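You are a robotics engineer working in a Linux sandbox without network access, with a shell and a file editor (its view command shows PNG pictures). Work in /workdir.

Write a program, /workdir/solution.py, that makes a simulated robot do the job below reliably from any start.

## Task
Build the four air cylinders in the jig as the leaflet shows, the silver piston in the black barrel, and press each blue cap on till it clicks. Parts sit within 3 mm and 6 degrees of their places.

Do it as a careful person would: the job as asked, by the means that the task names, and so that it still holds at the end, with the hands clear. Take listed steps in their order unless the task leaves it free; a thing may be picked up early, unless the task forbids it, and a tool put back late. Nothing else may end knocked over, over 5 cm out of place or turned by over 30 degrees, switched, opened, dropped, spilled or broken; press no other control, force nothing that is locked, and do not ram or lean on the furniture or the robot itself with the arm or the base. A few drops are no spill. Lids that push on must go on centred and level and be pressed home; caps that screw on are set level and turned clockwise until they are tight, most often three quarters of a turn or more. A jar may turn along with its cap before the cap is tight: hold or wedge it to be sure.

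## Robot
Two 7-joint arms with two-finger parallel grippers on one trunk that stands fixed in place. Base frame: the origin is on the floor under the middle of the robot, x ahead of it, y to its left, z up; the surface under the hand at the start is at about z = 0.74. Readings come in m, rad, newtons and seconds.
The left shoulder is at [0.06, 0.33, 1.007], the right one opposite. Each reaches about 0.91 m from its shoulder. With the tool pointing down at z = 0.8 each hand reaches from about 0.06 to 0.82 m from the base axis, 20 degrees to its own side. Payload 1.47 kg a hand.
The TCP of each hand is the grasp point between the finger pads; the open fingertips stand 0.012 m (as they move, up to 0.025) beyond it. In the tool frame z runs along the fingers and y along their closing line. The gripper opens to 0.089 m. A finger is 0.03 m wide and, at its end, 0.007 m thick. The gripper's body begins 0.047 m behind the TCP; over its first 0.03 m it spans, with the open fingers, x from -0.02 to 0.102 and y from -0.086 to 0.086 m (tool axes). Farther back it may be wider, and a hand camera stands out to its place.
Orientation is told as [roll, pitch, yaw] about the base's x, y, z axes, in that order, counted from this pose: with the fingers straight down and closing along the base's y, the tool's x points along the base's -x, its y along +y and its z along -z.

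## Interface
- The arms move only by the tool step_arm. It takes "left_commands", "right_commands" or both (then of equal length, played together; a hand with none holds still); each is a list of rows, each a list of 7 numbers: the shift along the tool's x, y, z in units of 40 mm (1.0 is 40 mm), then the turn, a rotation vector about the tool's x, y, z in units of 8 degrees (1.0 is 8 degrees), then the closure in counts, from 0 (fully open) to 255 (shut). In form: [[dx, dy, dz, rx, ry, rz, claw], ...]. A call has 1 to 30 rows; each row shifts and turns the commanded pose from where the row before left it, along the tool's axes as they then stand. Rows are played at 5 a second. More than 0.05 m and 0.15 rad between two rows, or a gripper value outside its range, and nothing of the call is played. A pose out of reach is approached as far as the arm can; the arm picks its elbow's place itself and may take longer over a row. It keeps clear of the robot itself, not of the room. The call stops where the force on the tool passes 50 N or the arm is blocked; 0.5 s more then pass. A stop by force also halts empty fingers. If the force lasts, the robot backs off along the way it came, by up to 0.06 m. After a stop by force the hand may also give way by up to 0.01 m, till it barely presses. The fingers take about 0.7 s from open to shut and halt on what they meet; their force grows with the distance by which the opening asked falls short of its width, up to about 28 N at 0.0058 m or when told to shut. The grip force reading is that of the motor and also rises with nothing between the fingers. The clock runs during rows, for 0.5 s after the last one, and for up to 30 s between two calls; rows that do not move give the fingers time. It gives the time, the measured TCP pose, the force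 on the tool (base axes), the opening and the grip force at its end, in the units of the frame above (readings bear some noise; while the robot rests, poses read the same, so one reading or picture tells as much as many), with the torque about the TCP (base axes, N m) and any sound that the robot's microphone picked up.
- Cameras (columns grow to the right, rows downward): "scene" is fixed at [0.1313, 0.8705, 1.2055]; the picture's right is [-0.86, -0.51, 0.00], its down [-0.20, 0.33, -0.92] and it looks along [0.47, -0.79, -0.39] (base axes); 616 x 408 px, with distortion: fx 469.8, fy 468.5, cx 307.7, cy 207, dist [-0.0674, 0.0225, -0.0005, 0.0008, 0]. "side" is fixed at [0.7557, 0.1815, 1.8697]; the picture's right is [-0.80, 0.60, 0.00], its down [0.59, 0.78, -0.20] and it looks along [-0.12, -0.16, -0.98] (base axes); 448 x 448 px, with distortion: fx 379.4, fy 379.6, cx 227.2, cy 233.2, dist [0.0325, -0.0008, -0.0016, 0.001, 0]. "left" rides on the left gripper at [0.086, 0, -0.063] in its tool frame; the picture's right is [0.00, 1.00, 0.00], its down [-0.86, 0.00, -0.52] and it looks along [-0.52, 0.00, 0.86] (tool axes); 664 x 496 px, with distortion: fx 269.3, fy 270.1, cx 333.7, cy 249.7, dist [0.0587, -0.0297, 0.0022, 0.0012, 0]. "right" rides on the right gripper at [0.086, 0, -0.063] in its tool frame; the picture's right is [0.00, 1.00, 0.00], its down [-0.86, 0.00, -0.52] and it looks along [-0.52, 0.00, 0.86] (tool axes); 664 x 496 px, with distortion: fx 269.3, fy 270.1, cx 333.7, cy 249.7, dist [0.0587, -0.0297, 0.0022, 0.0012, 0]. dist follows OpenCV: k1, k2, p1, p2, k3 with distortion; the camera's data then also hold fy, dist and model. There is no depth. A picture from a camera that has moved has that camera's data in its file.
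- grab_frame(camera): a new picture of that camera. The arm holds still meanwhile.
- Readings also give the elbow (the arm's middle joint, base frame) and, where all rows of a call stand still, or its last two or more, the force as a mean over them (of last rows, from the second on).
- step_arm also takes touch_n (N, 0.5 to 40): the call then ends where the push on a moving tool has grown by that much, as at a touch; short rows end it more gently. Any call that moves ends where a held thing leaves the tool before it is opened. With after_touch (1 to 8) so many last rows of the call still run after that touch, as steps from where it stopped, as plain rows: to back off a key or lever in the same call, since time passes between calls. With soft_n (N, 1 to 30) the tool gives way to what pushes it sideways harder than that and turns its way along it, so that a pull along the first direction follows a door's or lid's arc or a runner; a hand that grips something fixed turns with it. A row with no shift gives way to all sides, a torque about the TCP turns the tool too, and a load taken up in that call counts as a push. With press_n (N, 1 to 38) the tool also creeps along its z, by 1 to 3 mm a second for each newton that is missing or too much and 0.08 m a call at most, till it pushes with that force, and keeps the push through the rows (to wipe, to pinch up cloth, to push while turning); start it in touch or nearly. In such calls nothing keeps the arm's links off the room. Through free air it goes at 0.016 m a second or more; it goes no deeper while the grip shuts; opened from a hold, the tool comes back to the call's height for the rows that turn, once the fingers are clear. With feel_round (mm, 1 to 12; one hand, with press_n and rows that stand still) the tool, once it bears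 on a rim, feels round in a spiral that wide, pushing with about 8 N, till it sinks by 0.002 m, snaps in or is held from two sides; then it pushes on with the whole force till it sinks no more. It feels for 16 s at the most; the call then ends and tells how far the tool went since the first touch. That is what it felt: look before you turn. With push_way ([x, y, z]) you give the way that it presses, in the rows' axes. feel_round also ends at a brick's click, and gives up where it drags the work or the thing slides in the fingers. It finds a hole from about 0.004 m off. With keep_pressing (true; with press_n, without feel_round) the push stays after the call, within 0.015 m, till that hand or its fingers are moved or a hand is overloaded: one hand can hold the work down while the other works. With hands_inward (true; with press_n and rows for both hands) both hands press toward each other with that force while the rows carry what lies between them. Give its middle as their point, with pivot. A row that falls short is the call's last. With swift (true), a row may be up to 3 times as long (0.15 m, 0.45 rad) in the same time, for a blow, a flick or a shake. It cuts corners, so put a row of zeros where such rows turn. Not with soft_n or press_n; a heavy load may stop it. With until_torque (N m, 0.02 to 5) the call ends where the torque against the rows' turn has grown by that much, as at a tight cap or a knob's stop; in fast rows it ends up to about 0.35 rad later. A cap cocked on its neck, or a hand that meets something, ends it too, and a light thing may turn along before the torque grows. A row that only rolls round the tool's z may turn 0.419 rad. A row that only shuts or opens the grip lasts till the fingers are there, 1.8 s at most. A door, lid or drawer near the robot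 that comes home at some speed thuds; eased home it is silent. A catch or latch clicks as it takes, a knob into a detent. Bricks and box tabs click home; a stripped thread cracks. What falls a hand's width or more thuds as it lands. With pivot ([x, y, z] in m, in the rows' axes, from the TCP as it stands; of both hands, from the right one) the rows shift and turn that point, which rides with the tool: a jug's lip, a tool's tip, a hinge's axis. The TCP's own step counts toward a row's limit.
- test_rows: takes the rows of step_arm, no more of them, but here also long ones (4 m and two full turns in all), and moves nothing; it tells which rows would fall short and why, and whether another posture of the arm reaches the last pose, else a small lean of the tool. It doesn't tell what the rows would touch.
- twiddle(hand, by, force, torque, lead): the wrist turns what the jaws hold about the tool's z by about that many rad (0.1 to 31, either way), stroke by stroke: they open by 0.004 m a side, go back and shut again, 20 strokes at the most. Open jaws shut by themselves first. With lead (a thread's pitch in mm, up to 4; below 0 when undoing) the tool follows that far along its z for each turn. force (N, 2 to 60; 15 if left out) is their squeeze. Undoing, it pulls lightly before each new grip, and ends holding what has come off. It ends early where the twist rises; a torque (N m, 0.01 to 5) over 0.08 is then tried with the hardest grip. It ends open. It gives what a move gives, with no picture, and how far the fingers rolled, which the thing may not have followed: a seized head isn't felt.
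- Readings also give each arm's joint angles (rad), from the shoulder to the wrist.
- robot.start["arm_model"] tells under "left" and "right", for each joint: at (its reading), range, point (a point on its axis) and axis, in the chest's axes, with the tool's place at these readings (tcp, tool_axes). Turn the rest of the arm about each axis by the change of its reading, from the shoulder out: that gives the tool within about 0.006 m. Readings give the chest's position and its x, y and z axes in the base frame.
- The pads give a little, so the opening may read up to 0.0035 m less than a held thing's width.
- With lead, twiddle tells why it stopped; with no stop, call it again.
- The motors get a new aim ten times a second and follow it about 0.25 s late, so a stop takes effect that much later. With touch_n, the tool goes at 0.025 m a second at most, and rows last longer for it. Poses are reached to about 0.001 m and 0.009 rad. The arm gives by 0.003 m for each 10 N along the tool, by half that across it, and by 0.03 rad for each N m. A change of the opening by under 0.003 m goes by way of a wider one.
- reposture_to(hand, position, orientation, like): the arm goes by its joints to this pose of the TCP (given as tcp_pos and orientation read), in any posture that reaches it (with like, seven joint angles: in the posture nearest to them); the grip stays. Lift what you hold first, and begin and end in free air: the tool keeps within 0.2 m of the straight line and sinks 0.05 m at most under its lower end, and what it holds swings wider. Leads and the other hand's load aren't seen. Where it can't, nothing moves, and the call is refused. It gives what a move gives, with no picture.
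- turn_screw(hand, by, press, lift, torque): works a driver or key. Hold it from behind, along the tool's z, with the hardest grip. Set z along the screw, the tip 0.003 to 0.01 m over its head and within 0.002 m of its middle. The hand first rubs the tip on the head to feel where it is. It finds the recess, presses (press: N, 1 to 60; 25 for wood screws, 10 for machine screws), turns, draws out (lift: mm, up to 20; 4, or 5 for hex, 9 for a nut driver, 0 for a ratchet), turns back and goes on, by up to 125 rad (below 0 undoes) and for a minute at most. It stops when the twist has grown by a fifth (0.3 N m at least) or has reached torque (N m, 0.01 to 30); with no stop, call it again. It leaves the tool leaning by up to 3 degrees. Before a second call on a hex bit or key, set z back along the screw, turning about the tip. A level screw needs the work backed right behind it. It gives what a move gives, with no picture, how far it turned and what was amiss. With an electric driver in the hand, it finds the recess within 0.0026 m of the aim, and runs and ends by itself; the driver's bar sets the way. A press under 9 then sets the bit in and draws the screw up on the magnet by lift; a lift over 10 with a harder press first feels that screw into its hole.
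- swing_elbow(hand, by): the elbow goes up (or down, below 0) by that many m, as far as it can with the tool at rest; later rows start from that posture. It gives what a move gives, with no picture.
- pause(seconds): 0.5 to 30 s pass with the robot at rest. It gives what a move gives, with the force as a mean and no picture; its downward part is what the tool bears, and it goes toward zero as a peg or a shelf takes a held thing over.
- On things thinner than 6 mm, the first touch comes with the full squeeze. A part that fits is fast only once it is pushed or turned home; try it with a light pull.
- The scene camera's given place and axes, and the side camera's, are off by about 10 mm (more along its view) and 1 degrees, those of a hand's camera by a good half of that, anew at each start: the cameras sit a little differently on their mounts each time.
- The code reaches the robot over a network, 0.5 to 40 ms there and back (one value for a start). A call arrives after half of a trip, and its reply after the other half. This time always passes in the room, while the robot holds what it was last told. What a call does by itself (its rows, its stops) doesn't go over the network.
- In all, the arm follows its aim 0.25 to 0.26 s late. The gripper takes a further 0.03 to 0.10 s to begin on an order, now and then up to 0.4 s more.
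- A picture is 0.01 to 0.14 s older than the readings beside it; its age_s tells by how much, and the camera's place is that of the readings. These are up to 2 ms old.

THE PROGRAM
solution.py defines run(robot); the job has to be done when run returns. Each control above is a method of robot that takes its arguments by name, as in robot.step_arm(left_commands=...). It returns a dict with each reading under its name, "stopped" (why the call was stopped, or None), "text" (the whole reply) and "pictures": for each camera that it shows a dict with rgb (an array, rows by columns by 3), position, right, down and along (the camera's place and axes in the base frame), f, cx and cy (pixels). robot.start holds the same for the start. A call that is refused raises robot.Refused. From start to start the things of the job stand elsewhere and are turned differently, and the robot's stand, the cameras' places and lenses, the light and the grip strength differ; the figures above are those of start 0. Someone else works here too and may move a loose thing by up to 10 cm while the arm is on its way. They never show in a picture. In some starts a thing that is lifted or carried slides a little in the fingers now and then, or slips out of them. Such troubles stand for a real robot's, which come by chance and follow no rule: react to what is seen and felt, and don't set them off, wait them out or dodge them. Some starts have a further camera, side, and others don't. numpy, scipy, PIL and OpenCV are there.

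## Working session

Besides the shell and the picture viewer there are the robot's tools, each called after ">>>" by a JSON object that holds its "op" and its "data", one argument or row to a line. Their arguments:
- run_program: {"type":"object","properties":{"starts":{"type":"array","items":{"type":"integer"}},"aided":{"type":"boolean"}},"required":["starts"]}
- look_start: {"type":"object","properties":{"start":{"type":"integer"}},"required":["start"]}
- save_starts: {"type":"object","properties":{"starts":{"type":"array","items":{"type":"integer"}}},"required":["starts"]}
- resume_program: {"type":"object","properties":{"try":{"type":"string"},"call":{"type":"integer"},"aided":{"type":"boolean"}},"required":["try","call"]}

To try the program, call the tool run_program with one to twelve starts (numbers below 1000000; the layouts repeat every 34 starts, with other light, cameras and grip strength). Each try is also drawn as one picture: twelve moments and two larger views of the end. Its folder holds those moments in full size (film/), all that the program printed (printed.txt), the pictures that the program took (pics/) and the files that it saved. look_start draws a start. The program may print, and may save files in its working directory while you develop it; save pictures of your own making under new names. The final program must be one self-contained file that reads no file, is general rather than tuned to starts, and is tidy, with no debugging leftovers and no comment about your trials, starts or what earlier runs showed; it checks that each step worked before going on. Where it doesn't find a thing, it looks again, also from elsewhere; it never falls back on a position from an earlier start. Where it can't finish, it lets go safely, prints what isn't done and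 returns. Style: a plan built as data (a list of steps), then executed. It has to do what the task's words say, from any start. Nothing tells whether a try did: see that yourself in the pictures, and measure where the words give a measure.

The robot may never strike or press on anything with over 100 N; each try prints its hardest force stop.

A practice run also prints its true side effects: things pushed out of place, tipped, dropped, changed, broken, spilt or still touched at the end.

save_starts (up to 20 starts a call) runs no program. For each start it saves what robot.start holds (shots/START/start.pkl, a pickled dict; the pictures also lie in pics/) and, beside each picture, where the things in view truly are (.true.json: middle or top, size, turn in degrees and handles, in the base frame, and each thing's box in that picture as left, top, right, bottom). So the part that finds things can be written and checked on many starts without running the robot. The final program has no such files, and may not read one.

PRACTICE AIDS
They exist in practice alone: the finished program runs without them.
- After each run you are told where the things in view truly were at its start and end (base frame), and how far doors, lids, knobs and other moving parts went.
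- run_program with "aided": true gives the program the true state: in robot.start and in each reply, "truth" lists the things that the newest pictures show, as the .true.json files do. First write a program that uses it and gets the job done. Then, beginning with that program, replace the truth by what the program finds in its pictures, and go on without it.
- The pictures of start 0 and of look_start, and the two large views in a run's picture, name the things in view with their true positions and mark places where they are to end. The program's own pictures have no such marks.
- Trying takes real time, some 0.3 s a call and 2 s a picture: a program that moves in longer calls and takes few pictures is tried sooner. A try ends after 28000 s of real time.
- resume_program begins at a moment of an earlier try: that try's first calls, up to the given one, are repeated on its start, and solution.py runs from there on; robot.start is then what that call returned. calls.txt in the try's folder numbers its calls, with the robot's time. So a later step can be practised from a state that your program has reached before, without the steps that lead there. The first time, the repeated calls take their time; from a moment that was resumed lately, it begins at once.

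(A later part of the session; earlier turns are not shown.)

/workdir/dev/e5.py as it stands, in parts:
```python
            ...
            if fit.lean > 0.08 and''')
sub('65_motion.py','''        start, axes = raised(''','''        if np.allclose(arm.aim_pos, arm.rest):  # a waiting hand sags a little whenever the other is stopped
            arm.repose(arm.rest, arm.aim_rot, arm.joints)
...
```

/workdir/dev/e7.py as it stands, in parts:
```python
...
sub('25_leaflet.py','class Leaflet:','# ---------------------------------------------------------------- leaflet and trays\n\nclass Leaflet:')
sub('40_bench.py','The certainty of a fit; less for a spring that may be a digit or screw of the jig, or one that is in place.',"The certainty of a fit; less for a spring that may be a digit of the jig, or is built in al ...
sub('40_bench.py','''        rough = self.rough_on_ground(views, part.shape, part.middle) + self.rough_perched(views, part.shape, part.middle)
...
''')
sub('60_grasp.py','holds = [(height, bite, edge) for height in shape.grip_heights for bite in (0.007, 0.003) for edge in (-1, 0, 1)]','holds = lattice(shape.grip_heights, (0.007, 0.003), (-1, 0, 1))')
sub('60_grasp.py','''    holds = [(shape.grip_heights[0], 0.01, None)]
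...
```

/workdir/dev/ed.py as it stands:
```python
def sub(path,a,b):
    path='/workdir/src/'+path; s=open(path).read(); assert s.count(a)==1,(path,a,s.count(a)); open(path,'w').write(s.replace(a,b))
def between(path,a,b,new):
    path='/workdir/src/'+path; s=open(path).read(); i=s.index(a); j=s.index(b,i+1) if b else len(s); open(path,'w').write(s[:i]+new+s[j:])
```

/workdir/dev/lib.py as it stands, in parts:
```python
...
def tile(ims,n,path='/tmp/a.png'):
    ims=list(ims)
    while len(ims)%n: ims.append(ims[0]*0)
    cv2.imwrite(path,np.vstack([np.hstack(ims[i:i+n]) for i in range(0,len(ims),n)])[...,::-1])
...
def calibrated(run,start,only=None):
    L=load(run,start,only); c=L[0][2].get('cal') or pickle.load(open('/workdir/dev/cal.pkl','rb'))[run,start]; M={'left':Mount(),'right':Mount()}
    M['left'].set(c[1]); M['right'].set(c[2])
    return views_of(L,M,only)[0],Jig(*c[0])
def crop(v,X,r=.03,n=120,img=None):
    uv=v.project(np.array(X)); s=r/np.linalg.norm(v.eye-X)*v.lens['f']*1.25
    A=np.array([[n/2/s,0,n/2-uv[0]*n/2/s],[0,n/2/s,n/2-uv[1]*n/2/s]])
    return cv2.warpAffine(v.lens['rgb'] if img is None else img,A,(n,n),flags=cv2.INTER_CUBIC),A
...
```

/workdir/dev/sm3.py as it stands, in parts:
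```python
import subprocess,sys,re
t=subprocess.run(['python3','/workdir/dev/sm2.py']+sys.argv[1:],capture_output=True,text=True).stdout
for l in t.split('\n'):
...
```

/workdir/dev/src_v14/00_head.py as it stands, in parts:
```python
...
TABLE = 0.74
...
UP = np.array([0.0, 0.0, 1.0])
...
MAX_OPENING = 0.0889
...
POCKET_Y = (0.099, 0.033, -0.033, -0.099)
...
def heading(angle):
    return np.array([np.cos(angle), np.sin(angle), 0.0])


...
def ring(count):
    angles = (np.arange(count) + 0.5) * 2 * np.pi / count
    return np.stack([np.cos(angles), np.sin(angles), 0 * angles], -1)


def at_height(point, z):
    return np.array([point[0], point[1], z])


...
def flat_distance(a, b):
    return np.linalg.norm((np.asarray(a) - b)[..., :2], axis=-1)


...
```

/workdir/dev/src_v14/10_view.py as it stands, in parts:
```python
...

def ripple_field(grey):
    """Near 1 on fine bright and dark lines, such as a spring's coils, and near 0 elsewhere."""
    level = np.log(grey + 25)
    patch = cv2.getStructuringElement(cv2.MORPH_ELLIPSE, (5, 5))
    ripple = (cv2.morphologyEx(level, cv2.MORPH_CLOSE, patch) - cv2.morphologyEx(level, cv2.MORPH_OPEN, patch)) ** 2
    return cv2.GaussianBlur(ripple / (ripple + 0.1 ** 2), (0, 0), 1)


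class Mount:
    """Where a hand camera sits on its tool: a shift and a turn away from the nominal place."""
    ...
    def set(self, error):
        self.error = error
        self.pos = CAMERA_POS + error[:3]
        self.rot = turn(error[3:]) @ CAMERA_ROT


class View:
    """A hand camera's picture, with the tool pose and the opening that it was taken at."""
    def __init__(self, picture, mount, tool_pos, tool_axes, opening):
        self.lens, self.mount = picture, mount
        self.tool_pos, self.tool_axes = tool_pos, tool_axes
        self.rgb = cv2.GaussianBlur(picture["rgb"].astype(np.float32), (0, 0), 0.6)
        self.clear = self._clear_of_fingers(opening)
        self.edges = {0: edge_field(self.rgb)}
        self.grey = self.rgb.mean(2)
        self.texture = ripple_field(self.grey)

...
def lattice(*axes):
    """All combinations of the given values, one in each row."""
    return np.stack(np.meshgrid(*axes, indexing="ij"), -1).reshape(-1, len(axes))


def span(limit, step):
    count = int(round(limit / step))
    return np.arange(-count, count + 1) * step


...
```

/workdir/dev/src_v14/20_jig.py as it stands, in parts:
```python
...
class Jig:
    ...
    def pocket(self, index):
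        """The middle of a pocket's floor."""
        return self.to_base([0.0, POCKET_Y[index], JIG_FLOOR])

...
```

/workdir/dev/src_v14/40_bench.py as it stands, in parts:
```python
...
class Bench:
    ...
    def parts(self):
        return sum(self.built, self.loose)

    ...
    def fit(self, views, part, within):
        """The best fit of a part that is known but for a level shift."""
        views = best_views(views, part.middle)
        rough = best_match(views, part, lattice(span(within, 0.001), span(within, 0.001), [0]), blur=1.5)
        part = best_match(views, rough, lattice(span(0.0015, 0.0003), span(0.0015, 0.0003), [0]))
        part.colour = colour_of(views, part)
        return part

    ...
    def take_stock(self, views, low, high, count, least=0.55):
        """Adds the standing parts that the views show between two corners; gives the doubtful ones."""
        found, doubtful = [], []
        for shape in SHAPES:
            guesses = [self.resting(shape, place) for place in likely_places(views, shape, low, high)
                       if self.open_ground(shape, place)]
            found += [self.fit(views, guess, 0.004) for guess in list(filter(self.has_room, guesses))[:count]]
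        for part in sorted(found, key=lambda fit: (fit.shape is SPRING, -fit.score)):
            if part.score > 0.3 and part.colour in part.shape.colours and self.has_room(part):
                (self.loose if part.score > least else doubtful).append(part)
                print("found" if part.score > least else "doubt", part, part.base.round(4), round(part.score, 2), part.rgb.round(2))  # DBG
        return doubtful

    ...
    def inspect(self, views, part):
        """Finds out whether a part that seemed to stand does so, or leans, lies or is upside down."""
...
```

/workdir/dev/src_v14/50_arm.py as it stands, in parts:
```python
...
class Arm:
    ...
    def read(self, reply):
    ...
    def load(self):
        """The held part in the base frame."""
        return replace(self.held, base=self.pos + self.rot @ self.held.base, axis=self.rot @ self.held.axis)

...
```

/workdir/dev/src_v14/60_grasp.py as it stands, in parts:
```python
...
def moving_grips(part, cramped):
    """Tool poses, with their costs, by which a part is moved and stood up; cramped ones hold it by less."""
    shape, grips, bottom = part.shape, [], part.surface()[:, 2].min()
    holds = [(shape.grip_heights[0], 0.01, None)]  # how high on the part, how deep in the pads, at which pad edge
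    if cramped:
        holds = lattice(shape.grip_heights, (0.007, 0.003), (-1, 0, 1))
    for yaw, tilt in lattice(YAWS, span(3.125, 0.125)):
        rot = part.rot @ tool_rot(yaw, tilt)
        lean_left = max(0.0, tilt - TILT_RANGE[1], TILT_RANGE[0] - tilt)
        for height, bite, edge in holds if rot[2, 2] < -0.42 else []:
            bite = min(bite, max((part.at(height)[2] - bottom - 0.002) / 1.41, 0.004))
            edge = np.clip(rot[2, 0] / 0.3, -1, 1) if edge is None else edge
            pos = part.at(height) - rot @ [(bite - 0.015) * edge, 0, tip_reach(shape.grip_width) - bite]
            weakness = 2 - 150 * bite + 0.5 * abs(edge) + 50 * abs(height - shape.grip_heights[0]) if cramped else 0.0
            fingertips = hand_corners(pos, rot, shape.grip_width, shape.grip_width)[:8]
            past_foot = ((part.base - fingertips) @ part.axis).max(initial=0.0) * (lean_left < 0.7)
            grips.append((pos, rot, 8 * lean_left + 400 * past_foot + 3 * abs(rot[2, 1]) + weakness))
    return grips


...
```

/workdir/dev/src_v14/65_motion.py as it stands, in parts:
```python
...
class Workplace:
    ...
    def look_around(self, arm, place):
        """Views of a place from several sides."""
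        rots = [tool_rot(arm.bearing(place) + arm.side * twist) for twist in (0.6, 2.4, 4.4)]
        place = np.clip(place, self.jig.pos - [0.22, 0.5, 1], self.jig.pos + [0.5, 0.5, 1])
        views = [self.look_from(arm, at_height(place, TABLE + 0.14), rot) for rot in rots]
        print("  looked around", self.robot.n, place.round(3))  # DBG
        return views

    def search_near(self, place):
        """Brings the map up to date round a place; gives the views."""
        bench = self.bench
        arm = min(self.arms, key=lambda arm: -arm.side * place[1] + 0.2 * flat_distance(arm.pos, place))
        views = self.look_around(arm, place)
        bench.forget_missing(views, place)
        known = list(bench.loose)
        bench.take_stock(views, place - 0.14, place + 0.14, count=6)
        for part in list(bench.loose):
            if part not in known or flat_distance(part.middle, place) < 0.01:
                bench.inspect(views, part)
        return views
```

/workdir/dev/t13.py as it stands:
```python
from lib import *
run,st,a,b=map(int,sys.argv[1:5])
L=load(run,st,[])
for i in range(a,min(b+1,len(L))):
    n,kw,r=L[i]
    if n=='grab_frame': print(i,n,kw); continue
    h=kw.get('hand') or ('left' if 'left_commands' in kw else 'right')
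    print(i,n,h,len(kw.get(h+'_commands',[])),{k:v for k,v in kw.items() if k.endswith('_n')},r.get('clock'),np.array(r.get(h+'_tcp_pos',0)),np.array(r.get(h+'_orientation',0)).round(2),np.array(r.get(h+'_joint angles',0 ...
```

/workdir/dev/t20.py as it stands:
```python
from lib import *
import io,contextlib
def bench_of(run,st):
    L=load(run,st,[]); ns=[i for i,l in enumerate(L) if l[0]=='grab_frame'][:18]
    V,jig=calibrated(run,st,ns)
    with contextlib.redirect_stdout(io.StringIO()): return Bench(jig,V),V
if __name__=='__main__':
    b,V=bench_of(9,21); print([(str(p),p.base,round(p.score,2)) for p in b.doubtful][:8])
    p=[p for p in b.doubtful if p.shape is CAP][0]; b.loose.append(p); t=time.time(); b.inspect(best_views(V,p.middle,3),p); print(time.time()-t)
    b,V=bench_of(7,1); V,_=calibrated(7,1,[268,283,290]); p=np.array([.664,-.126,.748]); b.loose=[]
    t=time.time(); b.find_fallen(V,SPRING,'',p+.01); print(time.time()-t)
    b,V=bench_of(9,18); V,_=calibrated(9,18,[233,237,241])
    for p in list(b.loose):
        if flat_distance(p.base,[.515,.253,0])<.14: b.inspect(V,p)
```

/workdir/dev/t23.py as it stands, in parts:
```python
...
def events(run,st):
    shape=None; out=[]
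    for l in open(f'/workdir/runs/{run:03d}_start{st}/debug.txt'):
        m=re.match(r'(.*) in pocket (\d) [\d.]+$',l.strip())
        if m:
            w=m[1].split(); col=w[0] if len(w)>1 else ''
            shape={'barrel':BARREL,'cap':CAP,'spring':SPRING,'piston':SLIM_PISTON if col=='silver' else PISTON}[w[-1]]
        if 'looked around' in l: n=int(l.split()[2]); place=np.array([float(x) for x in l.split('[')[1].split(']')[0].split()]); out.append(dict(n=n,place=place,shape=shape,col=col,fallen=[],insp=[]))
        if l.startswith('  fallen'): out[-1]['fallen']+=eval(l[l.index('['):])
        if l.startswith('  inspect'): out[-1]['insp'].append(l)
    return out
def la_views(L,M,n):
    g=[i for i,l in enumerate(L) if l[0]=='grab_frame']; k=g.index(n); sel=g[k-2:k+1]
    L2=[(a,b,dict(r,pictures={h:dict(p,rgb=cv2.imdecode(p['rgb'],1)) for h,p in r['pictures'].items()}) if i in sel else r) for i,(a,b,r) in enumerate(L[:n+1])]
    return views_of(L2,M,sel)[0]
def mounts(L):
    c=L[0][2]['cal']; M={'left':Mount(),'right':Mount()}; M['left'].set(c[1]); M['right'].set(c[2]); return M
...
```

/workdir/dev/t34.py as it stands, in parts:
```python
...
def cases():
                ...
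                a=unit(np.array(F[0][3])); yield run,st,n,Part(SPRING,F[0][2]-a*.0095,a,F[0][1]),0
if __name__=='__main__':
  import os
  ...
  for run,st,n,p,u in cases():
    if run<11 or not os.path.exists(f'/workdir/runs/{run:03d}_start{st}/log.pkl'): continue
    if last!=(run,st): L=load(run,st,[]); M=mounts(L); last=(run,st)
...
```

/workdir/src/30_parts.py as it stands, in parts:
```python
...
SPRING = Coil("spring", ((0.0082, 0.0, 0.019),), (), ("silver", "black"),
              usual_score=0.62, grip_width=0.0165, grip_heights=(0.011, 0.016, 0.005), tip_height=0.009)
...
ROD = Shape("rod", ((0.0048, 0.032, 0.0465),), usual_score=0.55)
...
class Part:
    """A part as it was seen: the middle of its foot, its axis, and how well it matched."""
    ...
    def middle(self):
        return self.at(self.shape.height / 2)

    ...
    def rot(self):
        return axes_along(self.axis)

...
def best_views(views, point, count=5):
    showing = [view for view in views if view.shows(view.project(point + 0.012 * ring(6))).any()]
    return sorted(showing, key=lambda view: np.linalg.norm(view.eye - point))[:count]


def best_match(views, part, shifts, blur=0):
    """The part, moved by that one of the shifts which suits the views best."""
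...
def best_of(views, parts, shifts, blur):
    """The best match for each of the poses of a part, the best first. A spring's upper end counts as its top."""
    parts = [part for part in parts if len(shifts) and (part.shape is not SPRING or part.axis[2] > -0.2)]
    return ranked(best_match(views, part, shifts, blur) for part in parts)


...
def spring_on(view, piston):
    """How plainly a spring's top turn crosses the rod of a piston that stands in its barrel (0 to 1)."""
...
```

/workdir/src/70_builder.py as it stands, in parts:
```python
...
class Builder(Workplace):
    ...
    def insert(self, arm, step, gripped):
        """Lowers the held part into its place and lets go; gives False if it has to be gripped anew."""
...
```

```bash
cd /workdir && f=runs/019_start64/debug.txt; grep '^found.*spring' $f | head -5; sed -n '/looked around 113/,/hover/p' $f | cut -c1-120 | uniq | head -12;  sed -n '/^spring in pocket 1/,/^spring in pocket 2/p' $f | grep -v doubt | cut -c1-120 | uniq; sed -n '/^spring in pocket 4/,/around 456/p' $f | grep -v 'doubt.*piston' | cut -c1-120 | uniq; sed -n '/around 706/,/around 757/p' $f | grep -v 'doubt.*piston' | cut -c1-120 | uniq
```

```text
found silver spring [0.4226 0.2129 0.74  ] 1.3 [0.9  1.04 1.  ]
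found silver spring [0.6347 0.2166 0.744 ] 1.18 [0.68 0.72 0.72]
found silver spring [ 0.4348 -0.4709  0.74  ] 0.78 [0.99 1.05 0.98]
found silver spring [ 0.7655 -0.2443  0.74  ] 0.72 [0.58 0.67 0.61]
found black spring [ 0.3716 -0.0184  0.74  ] 1.0 [0.27 0.33 0.3 ]
  looked around 113 [ 0.368 -0.015  0.757]
found black barrel [ 0.3679 -0.0151  0.74  ] 1.08 [0.12 0.18 0.16]
  inspect black barrel 1.08 1.08 [ 0.3679 -0.0151  0.7576] [0. 0. 1.]
  inspect black barrel 1.08 1.1 [ 0.3679 -0.0155  0.758 ] [-0. -0.  1.]
  inspect black barrel 1.08 0.51 [ 0.3668 -0.0162  0.7553] [-0.96 -0.27 -0.03]
  fallen spring [(0.0, 0.25, [0.394, -0.028, 0.748], [0.87, -0.49, 0.0]), (0.0, 0.25, [0.394, -0.028, 0.748], [-0.87, 0.
  fallen spring [(0.38, 0.92, [0.52, -0.084, 0.759], [-0.57, 0.55, 0.61]), (0.38, 0.92, [0.52, -0.084, 0.759], [-0.58, 0
 hover 118 left black barrel black [0.14 0.22 0.19] 1.04 [0.3 0.3 0. ] tilt 0.0 cost 0.4 
spring in pocket 1 472.5
 hover 256 right silver spring black [0.34 0.35 0.35] 0.8 [2.7 0.  0. ] tilt -0.15 cost 5.9 
  gripped [-0.2  0.1  0.9] 0.0002 [-0.3  0.1 -0.5]
spring in pocket 1: the fingers missed the silver spring
  at 260 [ 0.5137 -0.0807  0.7833] 0.0318 
  looked around 270 [ 0.52  -0.084  0.759]
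  fallen spring [(0.0, 0.29, [0.642, -0.232, 0.748], [0.91, -0.42, 0.0]), (0.0, 0.29, [0.642, -0.234, 0.748], [-0.81, 0.
  fallen spring [(0.13, 0.52, [0.562, -0.145, 0.789], [0.9, -0.33, 0.27])]
  looked around 282 [ 0.598 -0.05   0.74 ]
  fallen spring [(-0.02, 0.2, [0.702, 0.059, 0.751], [-0.22, -0.86, 0.46]), (-0.03, 0.2, [0.702, 0.06, 0.751], [-0.19, -
  fallen spring [(0.28, 0.54, [0.577, -0.141, 0.794], [-0.37, 0.67, 0.64]), (0.28, 0.54, [0.577, -0.142, 0.794], [-0.36,
  looked around 294 [ 0.428 -0.05   0.74 ]
  fallen spring [(-0.06, 0.11, [0.429, 0.076, 0.748], [-0.46, -0.89, 0.0]), (-0.08, 0.15, [0.407, 0.063, 0.745], [0.16, 
  fallen spring [(0.03, 0.53, [0.567, 0.037, 0.79], [-0.84, -0.08, 0.54]), (0.0, 0.19, [0.407, 0.06, 0.753], [-0.24, 0.8
  looked around 306 [ 0.598 -0.29   0.74 ]
found silver spring [ 0.7655 -0.2443  0.74  ] 0.72 [0.58 0.67 0.61]
  inspect silver spring 0.72 0.86 [ 0.7673 -0.2441  0.7482] [-0.49 -0.87  0.  ]
  inspect silver spring 0.72 0.86 [ 0.7673 -0.2441  0.7482] [0.49 0.87 0.  ]
  inspect silver spring 0.72 0.86 [ 0.7671 -0.2443  0.7482] [-0.51 -0.86  0.  ]
  inspect silver spring 0.72 0.98 [ 0.7702 -0.2388  0.7492] [-0.46 -0.56  0.69]
  inspect silver spring 0.72 0.87 [ 0.7671 -0.2442  0.7482] [0.52 0.85 0.  ]
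  inspect silver spring 0.72 0.86 [ 0.7671 -0.2442  0.7482] [-0.48 -0.87  0.  ]
 hover 313 left silver spring black [0.25 0.27 0.28] 1.47 [-0.3 -0.6  0. ] tilt 0.0 cost 0.4 
  gripped [-0.6  0.5  0. ] 0.0169 [-0.2 -0.2 -0.4]
  in hand 320 0 0.0169
  down 322 7 [ 0.5 -0.  -0.8] [-0.2  0.1 -0.3] 
  seated 326 1.07 black [0.7 0.3 5. ]
spring in pocket 2 709.3
spring in pocket 4 761.2
 hover 365 right silver spring silver [0.55 0.58 0.54] 0.97 [-2.  -1.7  0. ] tilt -0.06 cost 6.7 
doubt silver barrel [ 0.709  -0.2785  0.744 ] 0.3 [1.17 1.22 1.2 ]
  gripped [ 0.9  0.3 -0.1] 0.0173 [ 0.5 -0.5  0.1]
  set down 375 [ 0.1 -0.9 -0.4] [ 0. -0.  1.]
  looked around 389 [ 0.368 -0.016  0.75 ]
doubt silver barrel [ 0.4984 -0.1557  0.74  ] 0.41 [0.64 0.78 0.72]
doubt silver barrel [0.5166 0.1327 0.74  ] 0.36 [0.63 0.85 0.74]
doubt silver spring [ 0.38   -0.0288  0.74  ] 0.41 [1.1  1.14 1.08]
  fallen spring [(0.26, 0.54, [0.381, -0.03, 0.748], [0.88, 0.47, 0.0]), (0.26, 0.54, [0.381, -0.03, 0.748], [0.86, 0.52
  fallen spring [(0.22, 1.12, [0.52, -0.018, 0.759], [-0.55, 0.51, 0.66]), (0.2, 1.11, [0.52, -0.018, 0.76], [-0.58, 0.4
  looked around 401 [ 0.428 -0.05   0.74 ]
doubt silver spring [ 0.3794 -0.0298  0.74  ] 0.49 [0.83 0.91 0.84]
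doubt silver spring [ 0.5501 -0.1948  0.74  ] 0.35 [0.67 0.71 0.68]
  fallen spring [(0.44, 0.68, [0.38, -0.027, 0.748], [0.83, 0.55, 0.0]), (0.37, 0.66, [0.38, -0.029, 0.748], [-0.52, 0.8
 hover 404 right silver spring silver [0.78 0.84 0.79] 0.98 [-0.5 -4.9  0. ] tilt -0.2 cost 6.0 
  gripped [ 0.7 -0.  -0.4] 0.0195 [-0.4  0.5  1. ]
spring in pocket 4: the fingers missed the silver spring
  at 408 [ 0.3887 -0.0258  0.7687] 0.0329 
  looked around 420 [ 0.38  -0.027  0.748]
doubt silver barrel [ 0.5006 -0.1571  0.74  ] 0.37 [0.62 0.86 0.73]
doubt silver barrel [ 0.5005 -0.1572  0.74  ] 0.37 [0.62 0.86 0.74]
doubt silver barrel [0.5182 0.1314 0.74  ] 0.31 [0.62 0.84 0.73]
doubt silver spring [ 0.3817 -0.0302  0.74  ] 0.5 [0.91 0.96 0.91]
doubt silver spring [ 0.5502 -0.1977  0.74  ] 0.47 [0.63 0.68 0.65]
  fallen spring [(0.25, 0.64, [0.382, -0.03, 0.748], [0.98, -0.2, 0.0]), (0.22, 0.59, [0.383, -0.03, 0.748], [-0.81, 0.5
  fallen spring [(0.0, 0.55, [0.505, 0.122, 0.776], [-0.25, -0.68, 0.69]), (0.0, 0.54, [0.506, 0.121, 0.777], [-0.4, -0.
  looked around 432 [ 0.428 -0.05   0.74 ]
doubt silver spring [ 0.3827 -0.0303  0.74  ] 0.47 [1.01 1.07 1.01]
doubt silver spring [ 0.549  -0.2008  0.74  ] 0.31 [0.71 0.79 0.74]
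  fallen spring [(0.22, 0.69, [0.381, -0.029, 0.75], [0.81, 0.52, 0.29]), (0.22, 0.69, [0.381, -0.029, 0.75], [0.8, 0.52
  fallen spring [(0.03, 0.19, [0.404, 0.06, 0.75], [0.02, 0.87, 0.49]), (0.03, 0.19, [0.404, 0.06, 0.75], [0.02, 0.87, 0
  looked around 444 [ 0.348 -0.05   0.74 ]
doubt silver spring [ 0.3808 -0.0309  0.74  ] 0.5 [0.86 0.93 0.87]
  fallen spring [(0.36, 0.74, [0.382, -0.031, 0.748], [0.77, 0.64, 0.0]), (0.36, 0.74, [0.382, -0.031, 0.748], [-0.77, -
  fallen spring [(0.0, 0.1, [0.403, 0.054, 0.757], [-0.52, -0.51, 0.69])]
  looked around 456 [ 0.598 -0.05   0.74 ]
  looked around 706 [ 0.568 -0.05   0.74 ]
  fallen spring [(0.01, 0.33, [0.574, -0.198, 0.748], [-0.02, -1.0, 0.0]), (0.0, 0.23, [0.438, 0.085, 0.752], [0.58, -0.
  fallen spring [(0.0, 0.52, [0.577, -0.084, 0.788], [-0.49, 0.54, 0.69]), (0.0, 0.5, [0.575, -0.026, 0.789], [-0.77, -0
  looked around 718 [ 0.598 -0.05   0.74 ]
  fallen spring [(0.0, 0.23, [0.702, 0.061, 0.75], [-0.17, -0.87, 0.46]), (0.0, 0.23, [0.702, 0.059, 0.752], [-0.17, -0.
  fallen spring [(0.2, 0.53, [0.576, -0.14, 0.793], [-0.47, 0.75, 0.47]), (0.2, 0.53, [0.576, -0.14, 0.793], [-0.47, 0.7
  looked around 730 [ 0.428 -0.05   0.74 ]
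doubt silver spring [ 0.3814 -0.0316  0.74  ] 0.47 [0.87 0.94 0.88]
doubt silver spring [ 0.5497 -0.1993  0.74  ] 0.37 [0.7  0.78 0.74]
  fallen spring [(0.41, 0.66, [0.382, -0.03, 0.748], [-0.58, 0.81, 0.0]), (0.35, 0.64, [0.382, -0.029, 0.748], [0.81, 0.
 hover 735 right silver spring silver [1.4  1.43 1.38] 0.65 [0.  0.3 0. ] tilt -0.2 cost 5.8 
  gripped [ 1.2  0.5 -0. ] 0.017 [-0.3 -0.5 -0.9]
  set down 743 [ 1.  -0.4  0.4] [-0.12  0.21  0.97]
  looked around 757 [ 0.369 -0.015  0.75 ]
```

```bash
cd /workdir/dev && cat > /tmp/t.py <<'E'
import sys; sys.path.insert(0,'/workdir/dev')
from t23 import *
L=load(19,64,[]); M=mounts(L); ims=[]; tex=[]
for n,X in ((306,[.7655,-.2443,.749]),(389,[.381,-.029,.748]),(401,[.381,-.029,.748]),(420,[.381,-.03,.748])):
    for v in la_views(L,M,n):
        ims.append(crop(v,np.array(X),.025,110)[0]); tex.append(np.repeat(crop(v,np.array(X),.025,110,(v.texture*255).astype(np.uint8))[0][...,None],3,2))
tile(ims+tex,12)
E
python3 /tmp/t.py
```

```text
(no output)
```

View /tmp/a.png

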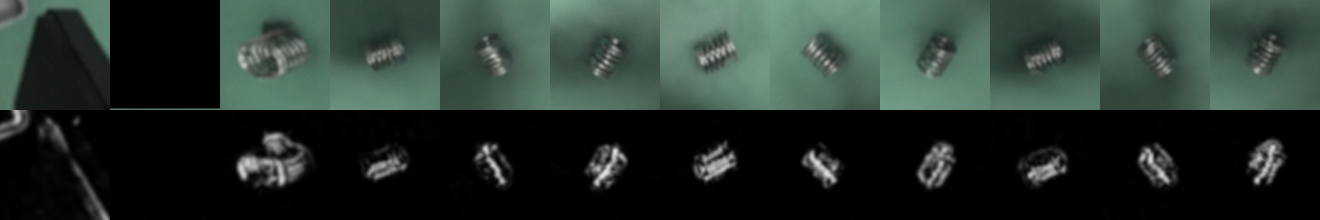

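```bash
cd /workdir/dev && cat > t36.py <<'E'
from t34 import *
import os
def collect():
    out=[]; last=None
    extra=[(19,64,n,Part(SPRING,np.array([.381,-.029,.7482])-.0095*heading(.55),heading(.55)),1) for n in (389,401,420,432,444,730)]
    for run,st,n,p,u in [c for c in cases() if c[0]>=11]+extra:
        if not os.path.exists(f'/workdir/runs/{run:03d}_start{st}/log.pkl') or p.middle[2]>.752: continue
        if last!=(run,st): L=load(run,st,[]); M=mounts(L); last=(run,st)
        V=la_views(L,M,n); out.append((run,st,n,p.middle,p.axis,[(v.lens,v.mount.error,v.tool_pos,v.tool_axes) for v in V]))
    pickle.dump(out,open('/tmp/spr.pkl','wb'))
def sigma(rgb):
    g=rgb.astype(np.float32).mean(2)
    def m(s): b=cv2.GaussianBlur(g,(0,0),s); return np.hypot(cv2.Sobel(b,cv2.CV_32F,1,0),cv2.Sobel(b,cv2.CV_32F,0,1))
    a,b=m(.3),m(1.5); a=cv2.dilate(a,np.ones((3,3))); k=b>np.percentile(b,99); return np.median(a[k]/b[k])
if __name__=='__main__':
    collect(); last=None
    for run,st,n,mid,ax,vs in pickle.load(open('/tmp/spr.pkl','rb')):
        if ax[2]>.75: continue
        V=[]
        for l,e,p,a in vs: m=Mount(); m.set(e); V.append(View(l,m,p,a,MAX_OPENING))
        q=best_match(V,Part(SPRING,mid-.0095*ax,ax),lattice(*[span(.002,.001)]*3))
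        t=V[1].texture; r=np.sqrt(np.median(t)/(1-np.median(t)))*.1
        print(run,st,n,round(q.score,2),np.round([sigma(v.lens['rgb']) for v in V],2),'noise',round(r,3),'grey',int(np.median(V[1].grey)))
E
python3 t36.py
```

```text
11 24 328 1.44 [2.27 2.23 2.24] noise 0.005 grey 129
11 24 359 1.12 [1.96 1.93 1.92] noise 0.004 grey 94
11 25 324 1.21 [2.04 2.11 1.98] noise 0.005 grey 90
11 25 355 1.25 [2.1  2.14 2.15] noise 0.004 grey 98
11 25 386 1.24 [2.03 2.01 2.03] noise 0.005 grey 86
11 25 413 1.22 [2.03 2.   2.03] noise 0.005 grey 86
11 25 444 1.3 [2.12 2.15 2.15] noise 0.005 grey 88
11 30 267 1.48 [2.27 2.32 2.29] noise 0.004 grey 122
11 30 300 1.13 [2.04 2.04 2.03] noise 0.004 grey 122
11 33 261 1.08 [1.94 1.9  1.88] noise 0.004 grey 115
11 33 288 1.17 [1.93 1.91 1.93] noise 0.004 grey 107
12 12 172 1.14 [1.88 1.83 1.78] noise 0.003 grey 135
12 16 199 1.12 [1.98 2.02 1.96] noise 0.005 grey 94
12 16 234 0.99 [2.   1.98 1.95] noise 0.005 grey 87
12 23 238 1.01 [1.96 1.96 1.87] noise 0.004 grey 102
12 26 321 1.1 [2.   1.97 1.97] noise 0.004 grey 127
12 26 348 1.32 [2.   1.99 2.  ] noise 0.004 grey 120
12 26 369 1.28 [1.99 1.98 1.97] noise 0.004 grey 107
12 26 396 1.26 [1.99 1.98 2.  ] noise 0.004 grey 122
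12 26 423 1.26 [1.99 1.99 2.  ] noise 0.004 grey 109
12 27 287 1.39 [2.22 2.22 2.24] noise 0.004 grey 128
12 27 318 0.77 [1.73 1.75 1.73] noise 0.003 grey 133
12 29 306 1.32 [2.16 2.16 2.15] noise 0.004 grey 136
12 29 331 1.34 [2.16 2.12 2.14] noise 0.004 grey 123
12 3 242 1.14 [1.9  1.86 1.82] noise 0.003 grey 125
12 3 269 1.15 [1.89 1.88 1.88] noise 0.004 grey 107
12 4 189 1.38 [2.32 2.31 2.23] noise 0.004 grey 98
12 4 220 1.29 [2.05 2.1  2.02] noise 0.004 grey 94
13 64 361 0.8 [1.77 1.86 1.72] noise 0.004 grey 118
19 64 389 0.55 [1.72 1.73 1.73] noise 0.004 grey 104
19 64 401 0.67 [1.75 1.72 1.78] noise 0.004 grey 112
19 64 420 0.61 [1.72 1.72 1.71] noise 0.004 grey 98
19 64 432 0.64 [1.75 1.71 1.78] noise 0.004 grey 100
19 64 444 0.72 [1.71 1.72 1.71] noise 0.004 grey 111
19 64 730 0.64 [1.75 1.72 1.78] noise 0.004 grey 104
```

```bash
cd /workdir/dev && cat > /tmp/t.py <<'E'
import sys; sys.path.insert(0,'/workdir/dev')
from t36 import *
def ratio(grey):
    soft=cv2.GaussianBlur(grey,(0,0),1.0); a,b=(np.hypot(*np.gradient(im)) for im in (grey,soft)); k=b>np.percentile(b,99)
    return a[k].mean()/b[k].mean()-1,soft
rows=[]
for run,st,n,mid,ax,vs in pickle.load(open('/tmp/spr.pkl','rb')):
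    V=[]
    for l,e,p,a in vs: m=Mount(); m.set(e); V.append(View(l,m,p,a,MAX_OPENING))
    R=[(v.grey,*ratio(v.grey)) for v in V]; sc=[]
    lying=ax[2]<.75
    for T,P in ((0,1),(.17,1),(.17,2)):
        for v,(g,r,soft) in zip(V,R): v.grey=np.maximum(soft+(g-soft)*np.float32(np.clip((T/r)**P,1,4)),0); v.texture=ripple_field(v.grey)
        sh=lattice(span(.003,.001),span(.003,.001),[0])
        up=best_match(V,Part(SPRING,at_height(mid,TABLE),UP),sh).score
        ly=best_of(V,[Part(SPRING,at_height(mid,.7482)-.0095*a,a) for a in ring(24)[:12]],sh,0)[0]
        sc+=[up,ly.score,np.arctan2(ly.axis[1],ly.axis[0])]
    rows.append((lying,round(float(np.mean([r[1] for r in R])),3),round(float(np.ptp([r[1] for r in R])),3),run,st,n,np.round(sc,2)))
rows.sort(key=lambda r:r[:2])
for i,r in enumerate(rows):
    if r[1]<.14 or i%4==0: print(*r)
E
python3 /tmp/t.py
```

```text
False 0.229 0.026 12 29 360 [1.12 0.92 0.13 1.12 0.92 0.13 1.12 0.92 0.13]
False 0.297 0.04 11 28 606 [1.23 1.03 2.23 1.23 1.03 2.23 1.23 1.03 2.23]
False 0.329 0.049 11 25 471 [1.22 1.12 2.49 1.22 1.12 2.49 1.22 1.12 2.49]
False 0.366 0.049 11 33 319 [1.34 1.2  1.7  1.34 1.2  1.7  1.34 1.2  1.7 ]
True 0.227 0.029 12 27 318 [0.52 0.74 1.96 0.52 0.74 1.96 0.52 0.74 1.96]
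True 0.247 0.035 19 64 432 [0.47 0.64 0.65 0.47 0.64 0.65 0.47 0.64 0.65]
True 0.27 0.029 12 3 269 [0.79 1.11 1.7  0.79 1.11 1.7  0.79 1.11 1.7 ]
True 0.285 0.002 12 26 321 [0.79 1.07 2.23 0.79 1.07 2.23 0.79 1.07 2.23]
True 0.299 0.037 12 26 423 [0.93 1.2  1.44 0.93 1.2  1.44 0.93 1.2  1.44]
True 0.308 0.021 12 16 234 [0.69 0.98 0.65 0.69 0.98 0.65 0.69 0.98 0.65]
True 0.322 0.05 11 25 386 [0.87 1.2  1.7  0.87 1.2  1.7  0.87 1.2  1.7 ]
True 0.335 0.042 12 29 331 [0.98 1.33 0.65 0.98 1.33 0.65 0.98 1.33 0.65]
True 0.384 0.049 11 24 328 [1.01 1.4  1.96 1.01 1.4  1.96 1.01 1.4  1.96]
```

```bash
cd /workdir/dev && sed -i 's/((0,1),(.17,1),(.17,2))/((0,1),(.33,2),(.33,3.5))/; s/r\[1\]<.14/r[1]<.265/; s/,1,4))/,1,3.5))/' /tmp/t.py && python3 /tmp/t.py
```

```text
False 0.229 0.026 12 29 360 [1.12 0.92 0.13 1.36 1.17 0.13 1.51 1.35 0.13]
False 0.231 0.019 13 64 317 [0.9  0.84 0.65 1.14 1.04 1.18 1.32 1.24 1.18]
False 0.254 0.029 12 12 199 [1.11 0.94 0.13 1.3  1.13 0.13 1.46 1.31 0.39]
False 0.297 0.04 11 28 606 [1.23 1.03 2.23 1.29 1.09 2.23 1.35 1.16 2.23]
False 0.329 0.049 11 25 471 [1.22 1.12 2.49 1.24 1.15 2.49 1.26 1.16 2.49]
False 0.366 0.049 11 33 319 [1.34 1.2  1.7  1.34 1.2  1.7  1.34 1.2  1.7 ]
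True 0.224 0.048 19 64 444 [0.5  0.72 0.65 0.74 1.   2.23 0.87 1.16 2.23]
True 0.227 0.029 12 27 318 [0.52 0.74 1.96 0.8  1.11 1.96 0.95 1.32 2.23]
True 0.227 0.027 19 64 389 [0.41 0.54 0.39 0.63 0.78 2.75 0.79 0.97 2.23]
True 0.229 0.019 19 64 420 [0.49 0.63 3.01 0.71 0.92 2.23 0.89 1.18 2.23]
True 0.24 0.046 13 64 361 [0.55 0.71 1.44 0.78 0.98 1.44 0.93 1.15 1.44]
True 0.247 0.035 19 64 432 [0.47 0.64 0.65 0.64 0.86 2.23 0.82 1.09 2.23]
True 0.248 0.041 19 64 730 [0.46 0.66 2.23 0.63 0.88 2.23 0.79 1.08 2.23]
True 0.249 0.036 19 64 401 [0.49 0.67 0.65 0.67 0.87 2.23 0.84 1.09 2.23]
True 0.27 0.029 12 3 269 [0.79 1.11 1.7  0.91 1.28 1.7  0.97 1.39 1.7 ]
True 0.285 0.002 12 26 321 [0.79 1.07 2.23 0.87 1.18 2.23 0.93 1.27 2.23]
True 0.299 0.037 12 26 423 [0.93 1.2  1.44 0.99 1.29 1.44 1.04 1.35 1.44]
True 0.308 0.021 12 16 234 [0.69 0.98 0.65 0.74 1.05 0.65 0.78 1.11 0.65]
True 0.322 0.05 11 25 386 [0.87 1.2  1.7  0.89 1.24 1.7  0.91 1.28 1.7 ]
True 0.335 0.042 12 29 331 [0.98 1.33 0.65 0.99 1.34 0.65 1.   1.36 0.65]
True 0.384 0.049 11 24 328 [1.01 1.4  1.96 1.01 1.4  1.96 1.01 1.4  1.96]
```

```bash
cd /workdir && cat > /tmp/e.py <<'E'
import sys; sys.path.insert(0,'/workdir/dev')
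from ed import *
v='10_view.py'
sub(v,'def ripple_field(grey):','''def sharpened(grey):
    """The picture of a soft camera, made about as crisp as that of a good one."""
    soft = cv2.GaussianBlur(grey, (0, 0), 1)
    slope, soft_slope = (np.hypot(*np.gradient(image)) for image in (grey, soft))
    strong = soft_slope >= np.percentile(soft_slope, 99)
    crispness = slope[strong].mean() / (soft_slope[strong].mean() + 1e-6) - 1
    return np.maximum(soft + (grey - soft) * float(0.31 / np.clip(crispness, 0.22, 0.31)) ** 3, 0)


def ripple_field(grey):''')
sub(v,'self.grey = self.rgb.mean(2)','self.grey = sharpened(self.rgb.mean(2))')
sub('65_motion.py','''                bench.inspect(views, part)
''','''                well_seen = len(best_views(views, part.middle)) > 1
                bench.inspect(views if well_seen else self.look_around(arm, part.middle), part)
''')
E
python3 /tmp/e.py; cat > dev/t37.py <<'E'
from t20 import *
import lib,re
sh=lib.sharpened
for run,st in eval(sys.argv[1]):
    txt=open(f'/workdir/runs/{run:03d}_start{st}/debug.txt').read()
    pis=[int(n) for n in re.findall(r'seated (\d+)',txt[txt.index('piston in pocket 1'):txt.index('spring in pocket 1')])]
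    spr=[int(n) for n in re.findall(r'seated (\d+)',txt[txt.index('spring in pocket 1'):txt.index('cap in pocket 1')])]
    for f in (lambda g:g,sh):
        lib.sharpened=f
        b,V=bench_of(run,st)
        W,jig=calibrated(run,st,pis+spr); on=[]
        for v in W:
            k=np.argmin([flat_distance(v.tool_pos+.035*v.tool_axes[:,0],jig.pocket(i)) for i in range(4)])
            on.append(round(float(spring_on(v,b.fit([v],Part(ROD,jig.pocket(k)+.005*UP,UP),.001))),2))
        print(run,st,len(b.loose),[round(p.score,2) for p in b.loose if p.shape is SPRING],[round(p.score,2) for p in b.doubtful if p.shape is SPRING][:3],max(on[:len(pis)]),min(on[len(pis):]),end=' | ')
    print()
E
cd dev; export OMP_NUM_THREADS=1; (timeout 570 python3 -u t37.py "[(19,s) for s in (64,66,67,36,55,60,61,65)]" > /tmp/o1 2>&1 & timeout 570 python3 -u t37.py "[(13,s) for s in (54,56,57,58,59,62,63)]+[(12,27)]" > /tmp/o2 2>&1; wait); cat /tmp/o1 /tmp/o2
```

```text
19 64 16 [1.3, 1.18, 0.78, 0.57] [0.42, 0.39, 0.38] 0.26 0.93 | 19 64 16 [1.3, 1.18, 1.12, 0.84] [0.43, 0.42, 0.35] 0.26 0.98 | 
19 66 16 [1.31, 1.12, 0.75, 0.63] [0.39, 0.38, 0.32] 0.32 0.95 | 19 66 16 [1.31, 1.12, 0.9, 0.86] [0.39, 0.38, 0.38] 0.32 0.99 | 
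19 67 16 [1.34, 1.05, 0.89, 0.87] [0.4, 0.38, 0.35] 0.24 1.07 | 19 67 16 [1.34, 1.05, 0.9, 0.89] [0.38, 0.35, 0.32] 0.24 1.07 | 
19 36 16 [1.07, 1.04, 0.76, 0.65] [0.35, 0.33, 0.31] 0.29 1.05 | 19 36 16 [1.16, 1.09, 0.77, 0.76] [0.35, 0.35, 0.35] 0.3 1.07 | 
19 55 16 [1.07, 1.07, 0.87, 0.61] [0.38, 0.3] 0.31 0.99 | 19 55 16 [1.09, 1.09, 1.07, 0.98] [0.39, 0.34, 0.33] 0.31 0.99 | 
19 60 16 [1.05, 0.99, 0.9, 0.86] [0.41, 0.38, 0.37] 0.23 1.06 | 19 60 16 [1.05, 1.0, 0.9, 0.86] [0.41, 0.38, 0.37] 0.23 1.06 | 
19 61 16 [1.4, 1.03, 0.99, 0.96] [0.38, 0.32, 0.31] 0.21 0.97 | 19 61 16 [1.43, 1.06, 1.04, 1.0] [0.39, 0.33, 0.32] 0.21 0.97 | 
19 65 16 [1.07, 1.0, 0.83, 0.73] [0.36, 0.33, 0.3] 0.3 1.01 | 19 65 16 [1.07, 1.01, 1.01, 0.83] [0.4, 0.36, 0.33] 0.3 1.06 | 
13 54 16 [1.2, 0.97, 0.92, 0.82] [0.38, 0.37, 0.37] 0.29 1.0 | 13 54 16 [1.2, 1.01, 0.97, 0.87] [0.38, 0.38, 0.37] 0.29 1.0 | 
13 56 16 [1.2, 1.12, 1.04, 0.76] [0.4, 0.39, 0.37] 0.25 1.02 | 13 56 16 [1.38, 1.13, 1.12, 0.85] [0.4, 0.39, 0.38] 0.25 1.02 | 
13 57 16 [0.91, 0.89, 0.84, 0.76] [0.37, 0.33] 0.31 1.03 | 13 57 16 [0.98, 0.97, 0.95, 0.89] [0.42, 0.4, 0.36] 0.32 1.04 | 
13 58 16 [1.08, 1.02, 1.0, 0.88] [0.43, 0.36, 0.36] 0.25 1.06 | 13 58 16 [1.37, 1.21, 1.11, 1.11] [0.43, 0.39, 0.37] 0.26 1.06 | 
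13 59 16 [0.95, 0.81, 0.65, 0.64] [0.44, 0.35, 0.34] 0.23 1.04 | 13 59 16 [0.95, 0.95, 0.93, 0.84] [0.44, 0.43, 0.34] 0.23 1.05 | 
13 62 16 [1.2, 1.17, 0.99, 0.97] [0.43, 0.4, 0.4] 0.28 0.99 | 13 62 16 [1.2, 1.18, 0.99, 0.97] [0.43, 0.4, 0.4] 0.28 0.99 | 
13 63 16 [1.07, 1.0, 0.87, 0.75] [0.39, 0.38, 0.38] 0.23 1.0 | 13 63 16 [1.08, 1.01, 0.87, 0.83] [0.41, 0.39, 0.39] 0.23 1.0 | 
12 27 16 [1.07, 1.06, 1.01, 0.67] [0.39, 0.38, 0.37] 0.24 1.08 | 12 27 16 [1.46, 1.1, 1.06, 1.01] [0.44, 0.4, 0.38] 0.24 1.08 | 
```

```bash
cd /workdir && f=runs/019_start65/debug.txt; sed -n '/^silver piston in pocket 3/,/^black piston in pocket 4/p' $f | grep -E 'spring|hover|set down|looked|gripped' | cut -c1-110 | uniq | grep -v doubt | head -50; sed -n '/^spring in pocket 4/,/^blue cap in pocket 1/p' $f | grep -v 'doubt.*piston' | cut -c1-120 | uniq | head -9; python3 dev/t13.py 19 65 535 542 | cut -c1-60,100-220
```

```text
 hover 203 right silver piston silver [0.73 1.01 0.9 ] 1.39 [ 0.  -0.3  0. ] tilt 0.0 cost 0.4 
  gripped [-0.3 -0.  -0.2] 0.0097 [-0.3 -0.3  0.1]
  looked around 226 [ 0.614 -0.033  0.84 ]
 hover 231 right silver piston silver [2.53 2.61 2.6 ] 1.0 [-1.   1.4  0. ] tilt -0.01 cost 7.5 
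  gripped [-0.3 -0.2 -0.4] 0.0099 [-0.4 -0.9 -0.1]
  set down 239 [0.  0.5 0.9] [-0.15  0.57  0.81]
  looked around 253 [0.418 0.    0.763]
found silver spring [0.4186 0.0011 0.74  ] 0.56 [0.89 0.97 0.93]
  inspect silver spring 0.56 0.77 [0.4169 0.0015 0.7482] [-0.91  0.41  0.  ]
  inspect silver spring 0.56 0.79 [0.4163 0.0025 0.7492] [ 0.81 -0.56 -0.17]
  inspect silver spring 0.56 0.77 [0.4168 0.0015 0.7482] [-0.9   0.43  0.  ]
 hover 258 right silver piston silver [1.68 1.77 1.74] 0.94 [ 0.3 -1.5  0. ] tilt -0.06 cost 7.7 
  gripped [-0.4  0.1 -0.5] 0.0101 [-0.5 -0.5 -0.2]
  set down 266 [ 0.9  0.6 -1.5] [0.   0.48 0.88]
  looked around 280 [0.479 0.081 0.763]
forgot silver spring [0.4085 0.0078 0.7509]
 hover 287 right silver piston silver [2.76 2.85 2.84] 1.05 [0. 1. 0.] tilt -0.01 cost 7.2 
  gripped [-0.7 -0.   1. ] 0.0097 [-0.9 -0.1  0.6]
  set down 295 [-0.1  1.   0.3] [-0.15  0.56  0.81]
  looked around 309 [0.418 0.001 0.763]
found silver spring [0.4181 0.0026 0.74  ] 0.56 [0.59 0.66 0.63]
  inspect silver spring 0.56 0.79 [0.4161 0.002  0.7482] [-0.93  0.37  0.  ]
  inspect silver spring 0.56 0.81 [0.4161 0.0026 0.7496] [ 0.9  -0.41 -0.17]
  inspect silver spring 0.56 0.79 [0.4164 0.002  0.7482] [-0.93  0.36  0.  ]
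 hover 312 right silver piston silver [1.22 1.28 1.27] 0.7 [0.9 0.  0. ] tilt 1.06 cost 9.2 
  gripped [ 0.9 -0.2 -0.4] 0.01 [-0.2 -0.4  0.3]
  set down 322 [ 0.2 -0.   2.1] [0. 0. 1.]
  looked around 336 [ 0.478 -0.08   0.763]
forgot silver spring [0.4076 0.0065 0.7512]
 hover 341 right silver piston silver [0.7  0.99 0.87] 1.4 [0.3 0.  0. ] tilt 0.0 cost 0.4 
  gripped [-0.  -0.3 -0.7] 0.0097 [-0.7  0.7 -0.1]
spring in pocket 4 986.5
 hover 532 right silver spring black [0.23 0.25 0.25] 1.3 [0.4 0.3 0. ] tilt 0.75 cost 5.3 
doubt silver barrel [ 0.7631 -0.3534  0.744 ] 0.42 [0.82 0.88 0.88]
doubt silver barrel [ 0.755 -0.446  0.74 ] 0.31 [0.56 0.85 0.71]
doubt silver spring [ 0.775  -0.4143  0.744 ] 0.53 [0.97 1.04 1.02]
doubt silver spring [ 0.7873 -0.3124  0.74  ] 0.37 [0.74 1.   0.88]
  gripped [-0.5  0.1 -0.6] 0.0173 [0.  0.1 0.3]
  set down 540 [-0.2 -0.1 17.1] [0. 0. 1.]
spring in pocket 4: the silver spring slipped out
535 step_arm right 1 {} 1004.4 [ 0.7627 -0.3856  0.7744] [-082  0.15 -0.25 -0.31] [0.0, 0.1, 0.3] 0.0173   
536 grab_frame {'camera': 'right'}
537 step_arm right 24 {} 1010.5 [ 0.4202 -0.0059  0.8466] [-.35 -0.57  0.51 -1.04] [0.1, 0.3, 0.2] 0.0173   
538 reposture_to right 0 {} 1011.2 [ 0.4198 -0.0065  0.8465]  2.35 -0.57  0.51 -1.04] [0.3, -0.5, -1.0] 0.0173   
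539 grab_frame {'camera': 'right'}
540 step_arm right 16 {'touch_n': 4} 1014.5 [ 0.4196 -0.0068.09  1.2   2.34 -0.64  0.4  -1.08] [-1.0, 0.0, -0.7] 0.0 stopped in row 14 (right hand): the held  
541 step_arm right 1 {} 1015.6 [ 0.4198 -0.0069  0.7875] [-034 -0.64  0.4  -1.08] [0.2, 0.4, -0.6] 0.0281   
542 step_arm right 3 {} 1016.7 [ 0.4201 -0.0066  0.8454] [ 035 -0.56  0.5  -1.04] [0.8, 0.2, 0.0] 0.0281   
```

```bash
cd /workdir && cat > /tmp/e.py <<'E'
import sys; sys.path.insert(0,'/workdir/dev')
from ed import *
n='40_bench.py'
sub(n,'''                (self.loose if part.score > least else doubtful).append(part)
                print("found" if part.score > least else "doubt",''','''                surplus = sum(other.shape.name == part.shape.name for other in self.parts()) >= len(POCKET_Y)
                (self.loose if part.score > (0.85 if surplus else least) else doubtful).append(part)
                print("found" if part in self.loose else "doubt",''')
between('60_grasp.py','            past_foot = ','    return grips','''            past_foot = ((part.base - fingertips) @ part.axis).max(initial=0.0)
            toppling = 8 * lean_left + (4 if lean_left > 0.7 else 400 * past_foot)
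            grips.append((pos, rot, toppling + 3 * abs(rot[2, 1]) + weakness))
''')
E
python3 /tmp/e.py; cp -r src dev/src_v15; dev/build.sh tail.py
```

```text
1710 solution.py
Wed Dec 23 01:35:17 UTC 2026
```

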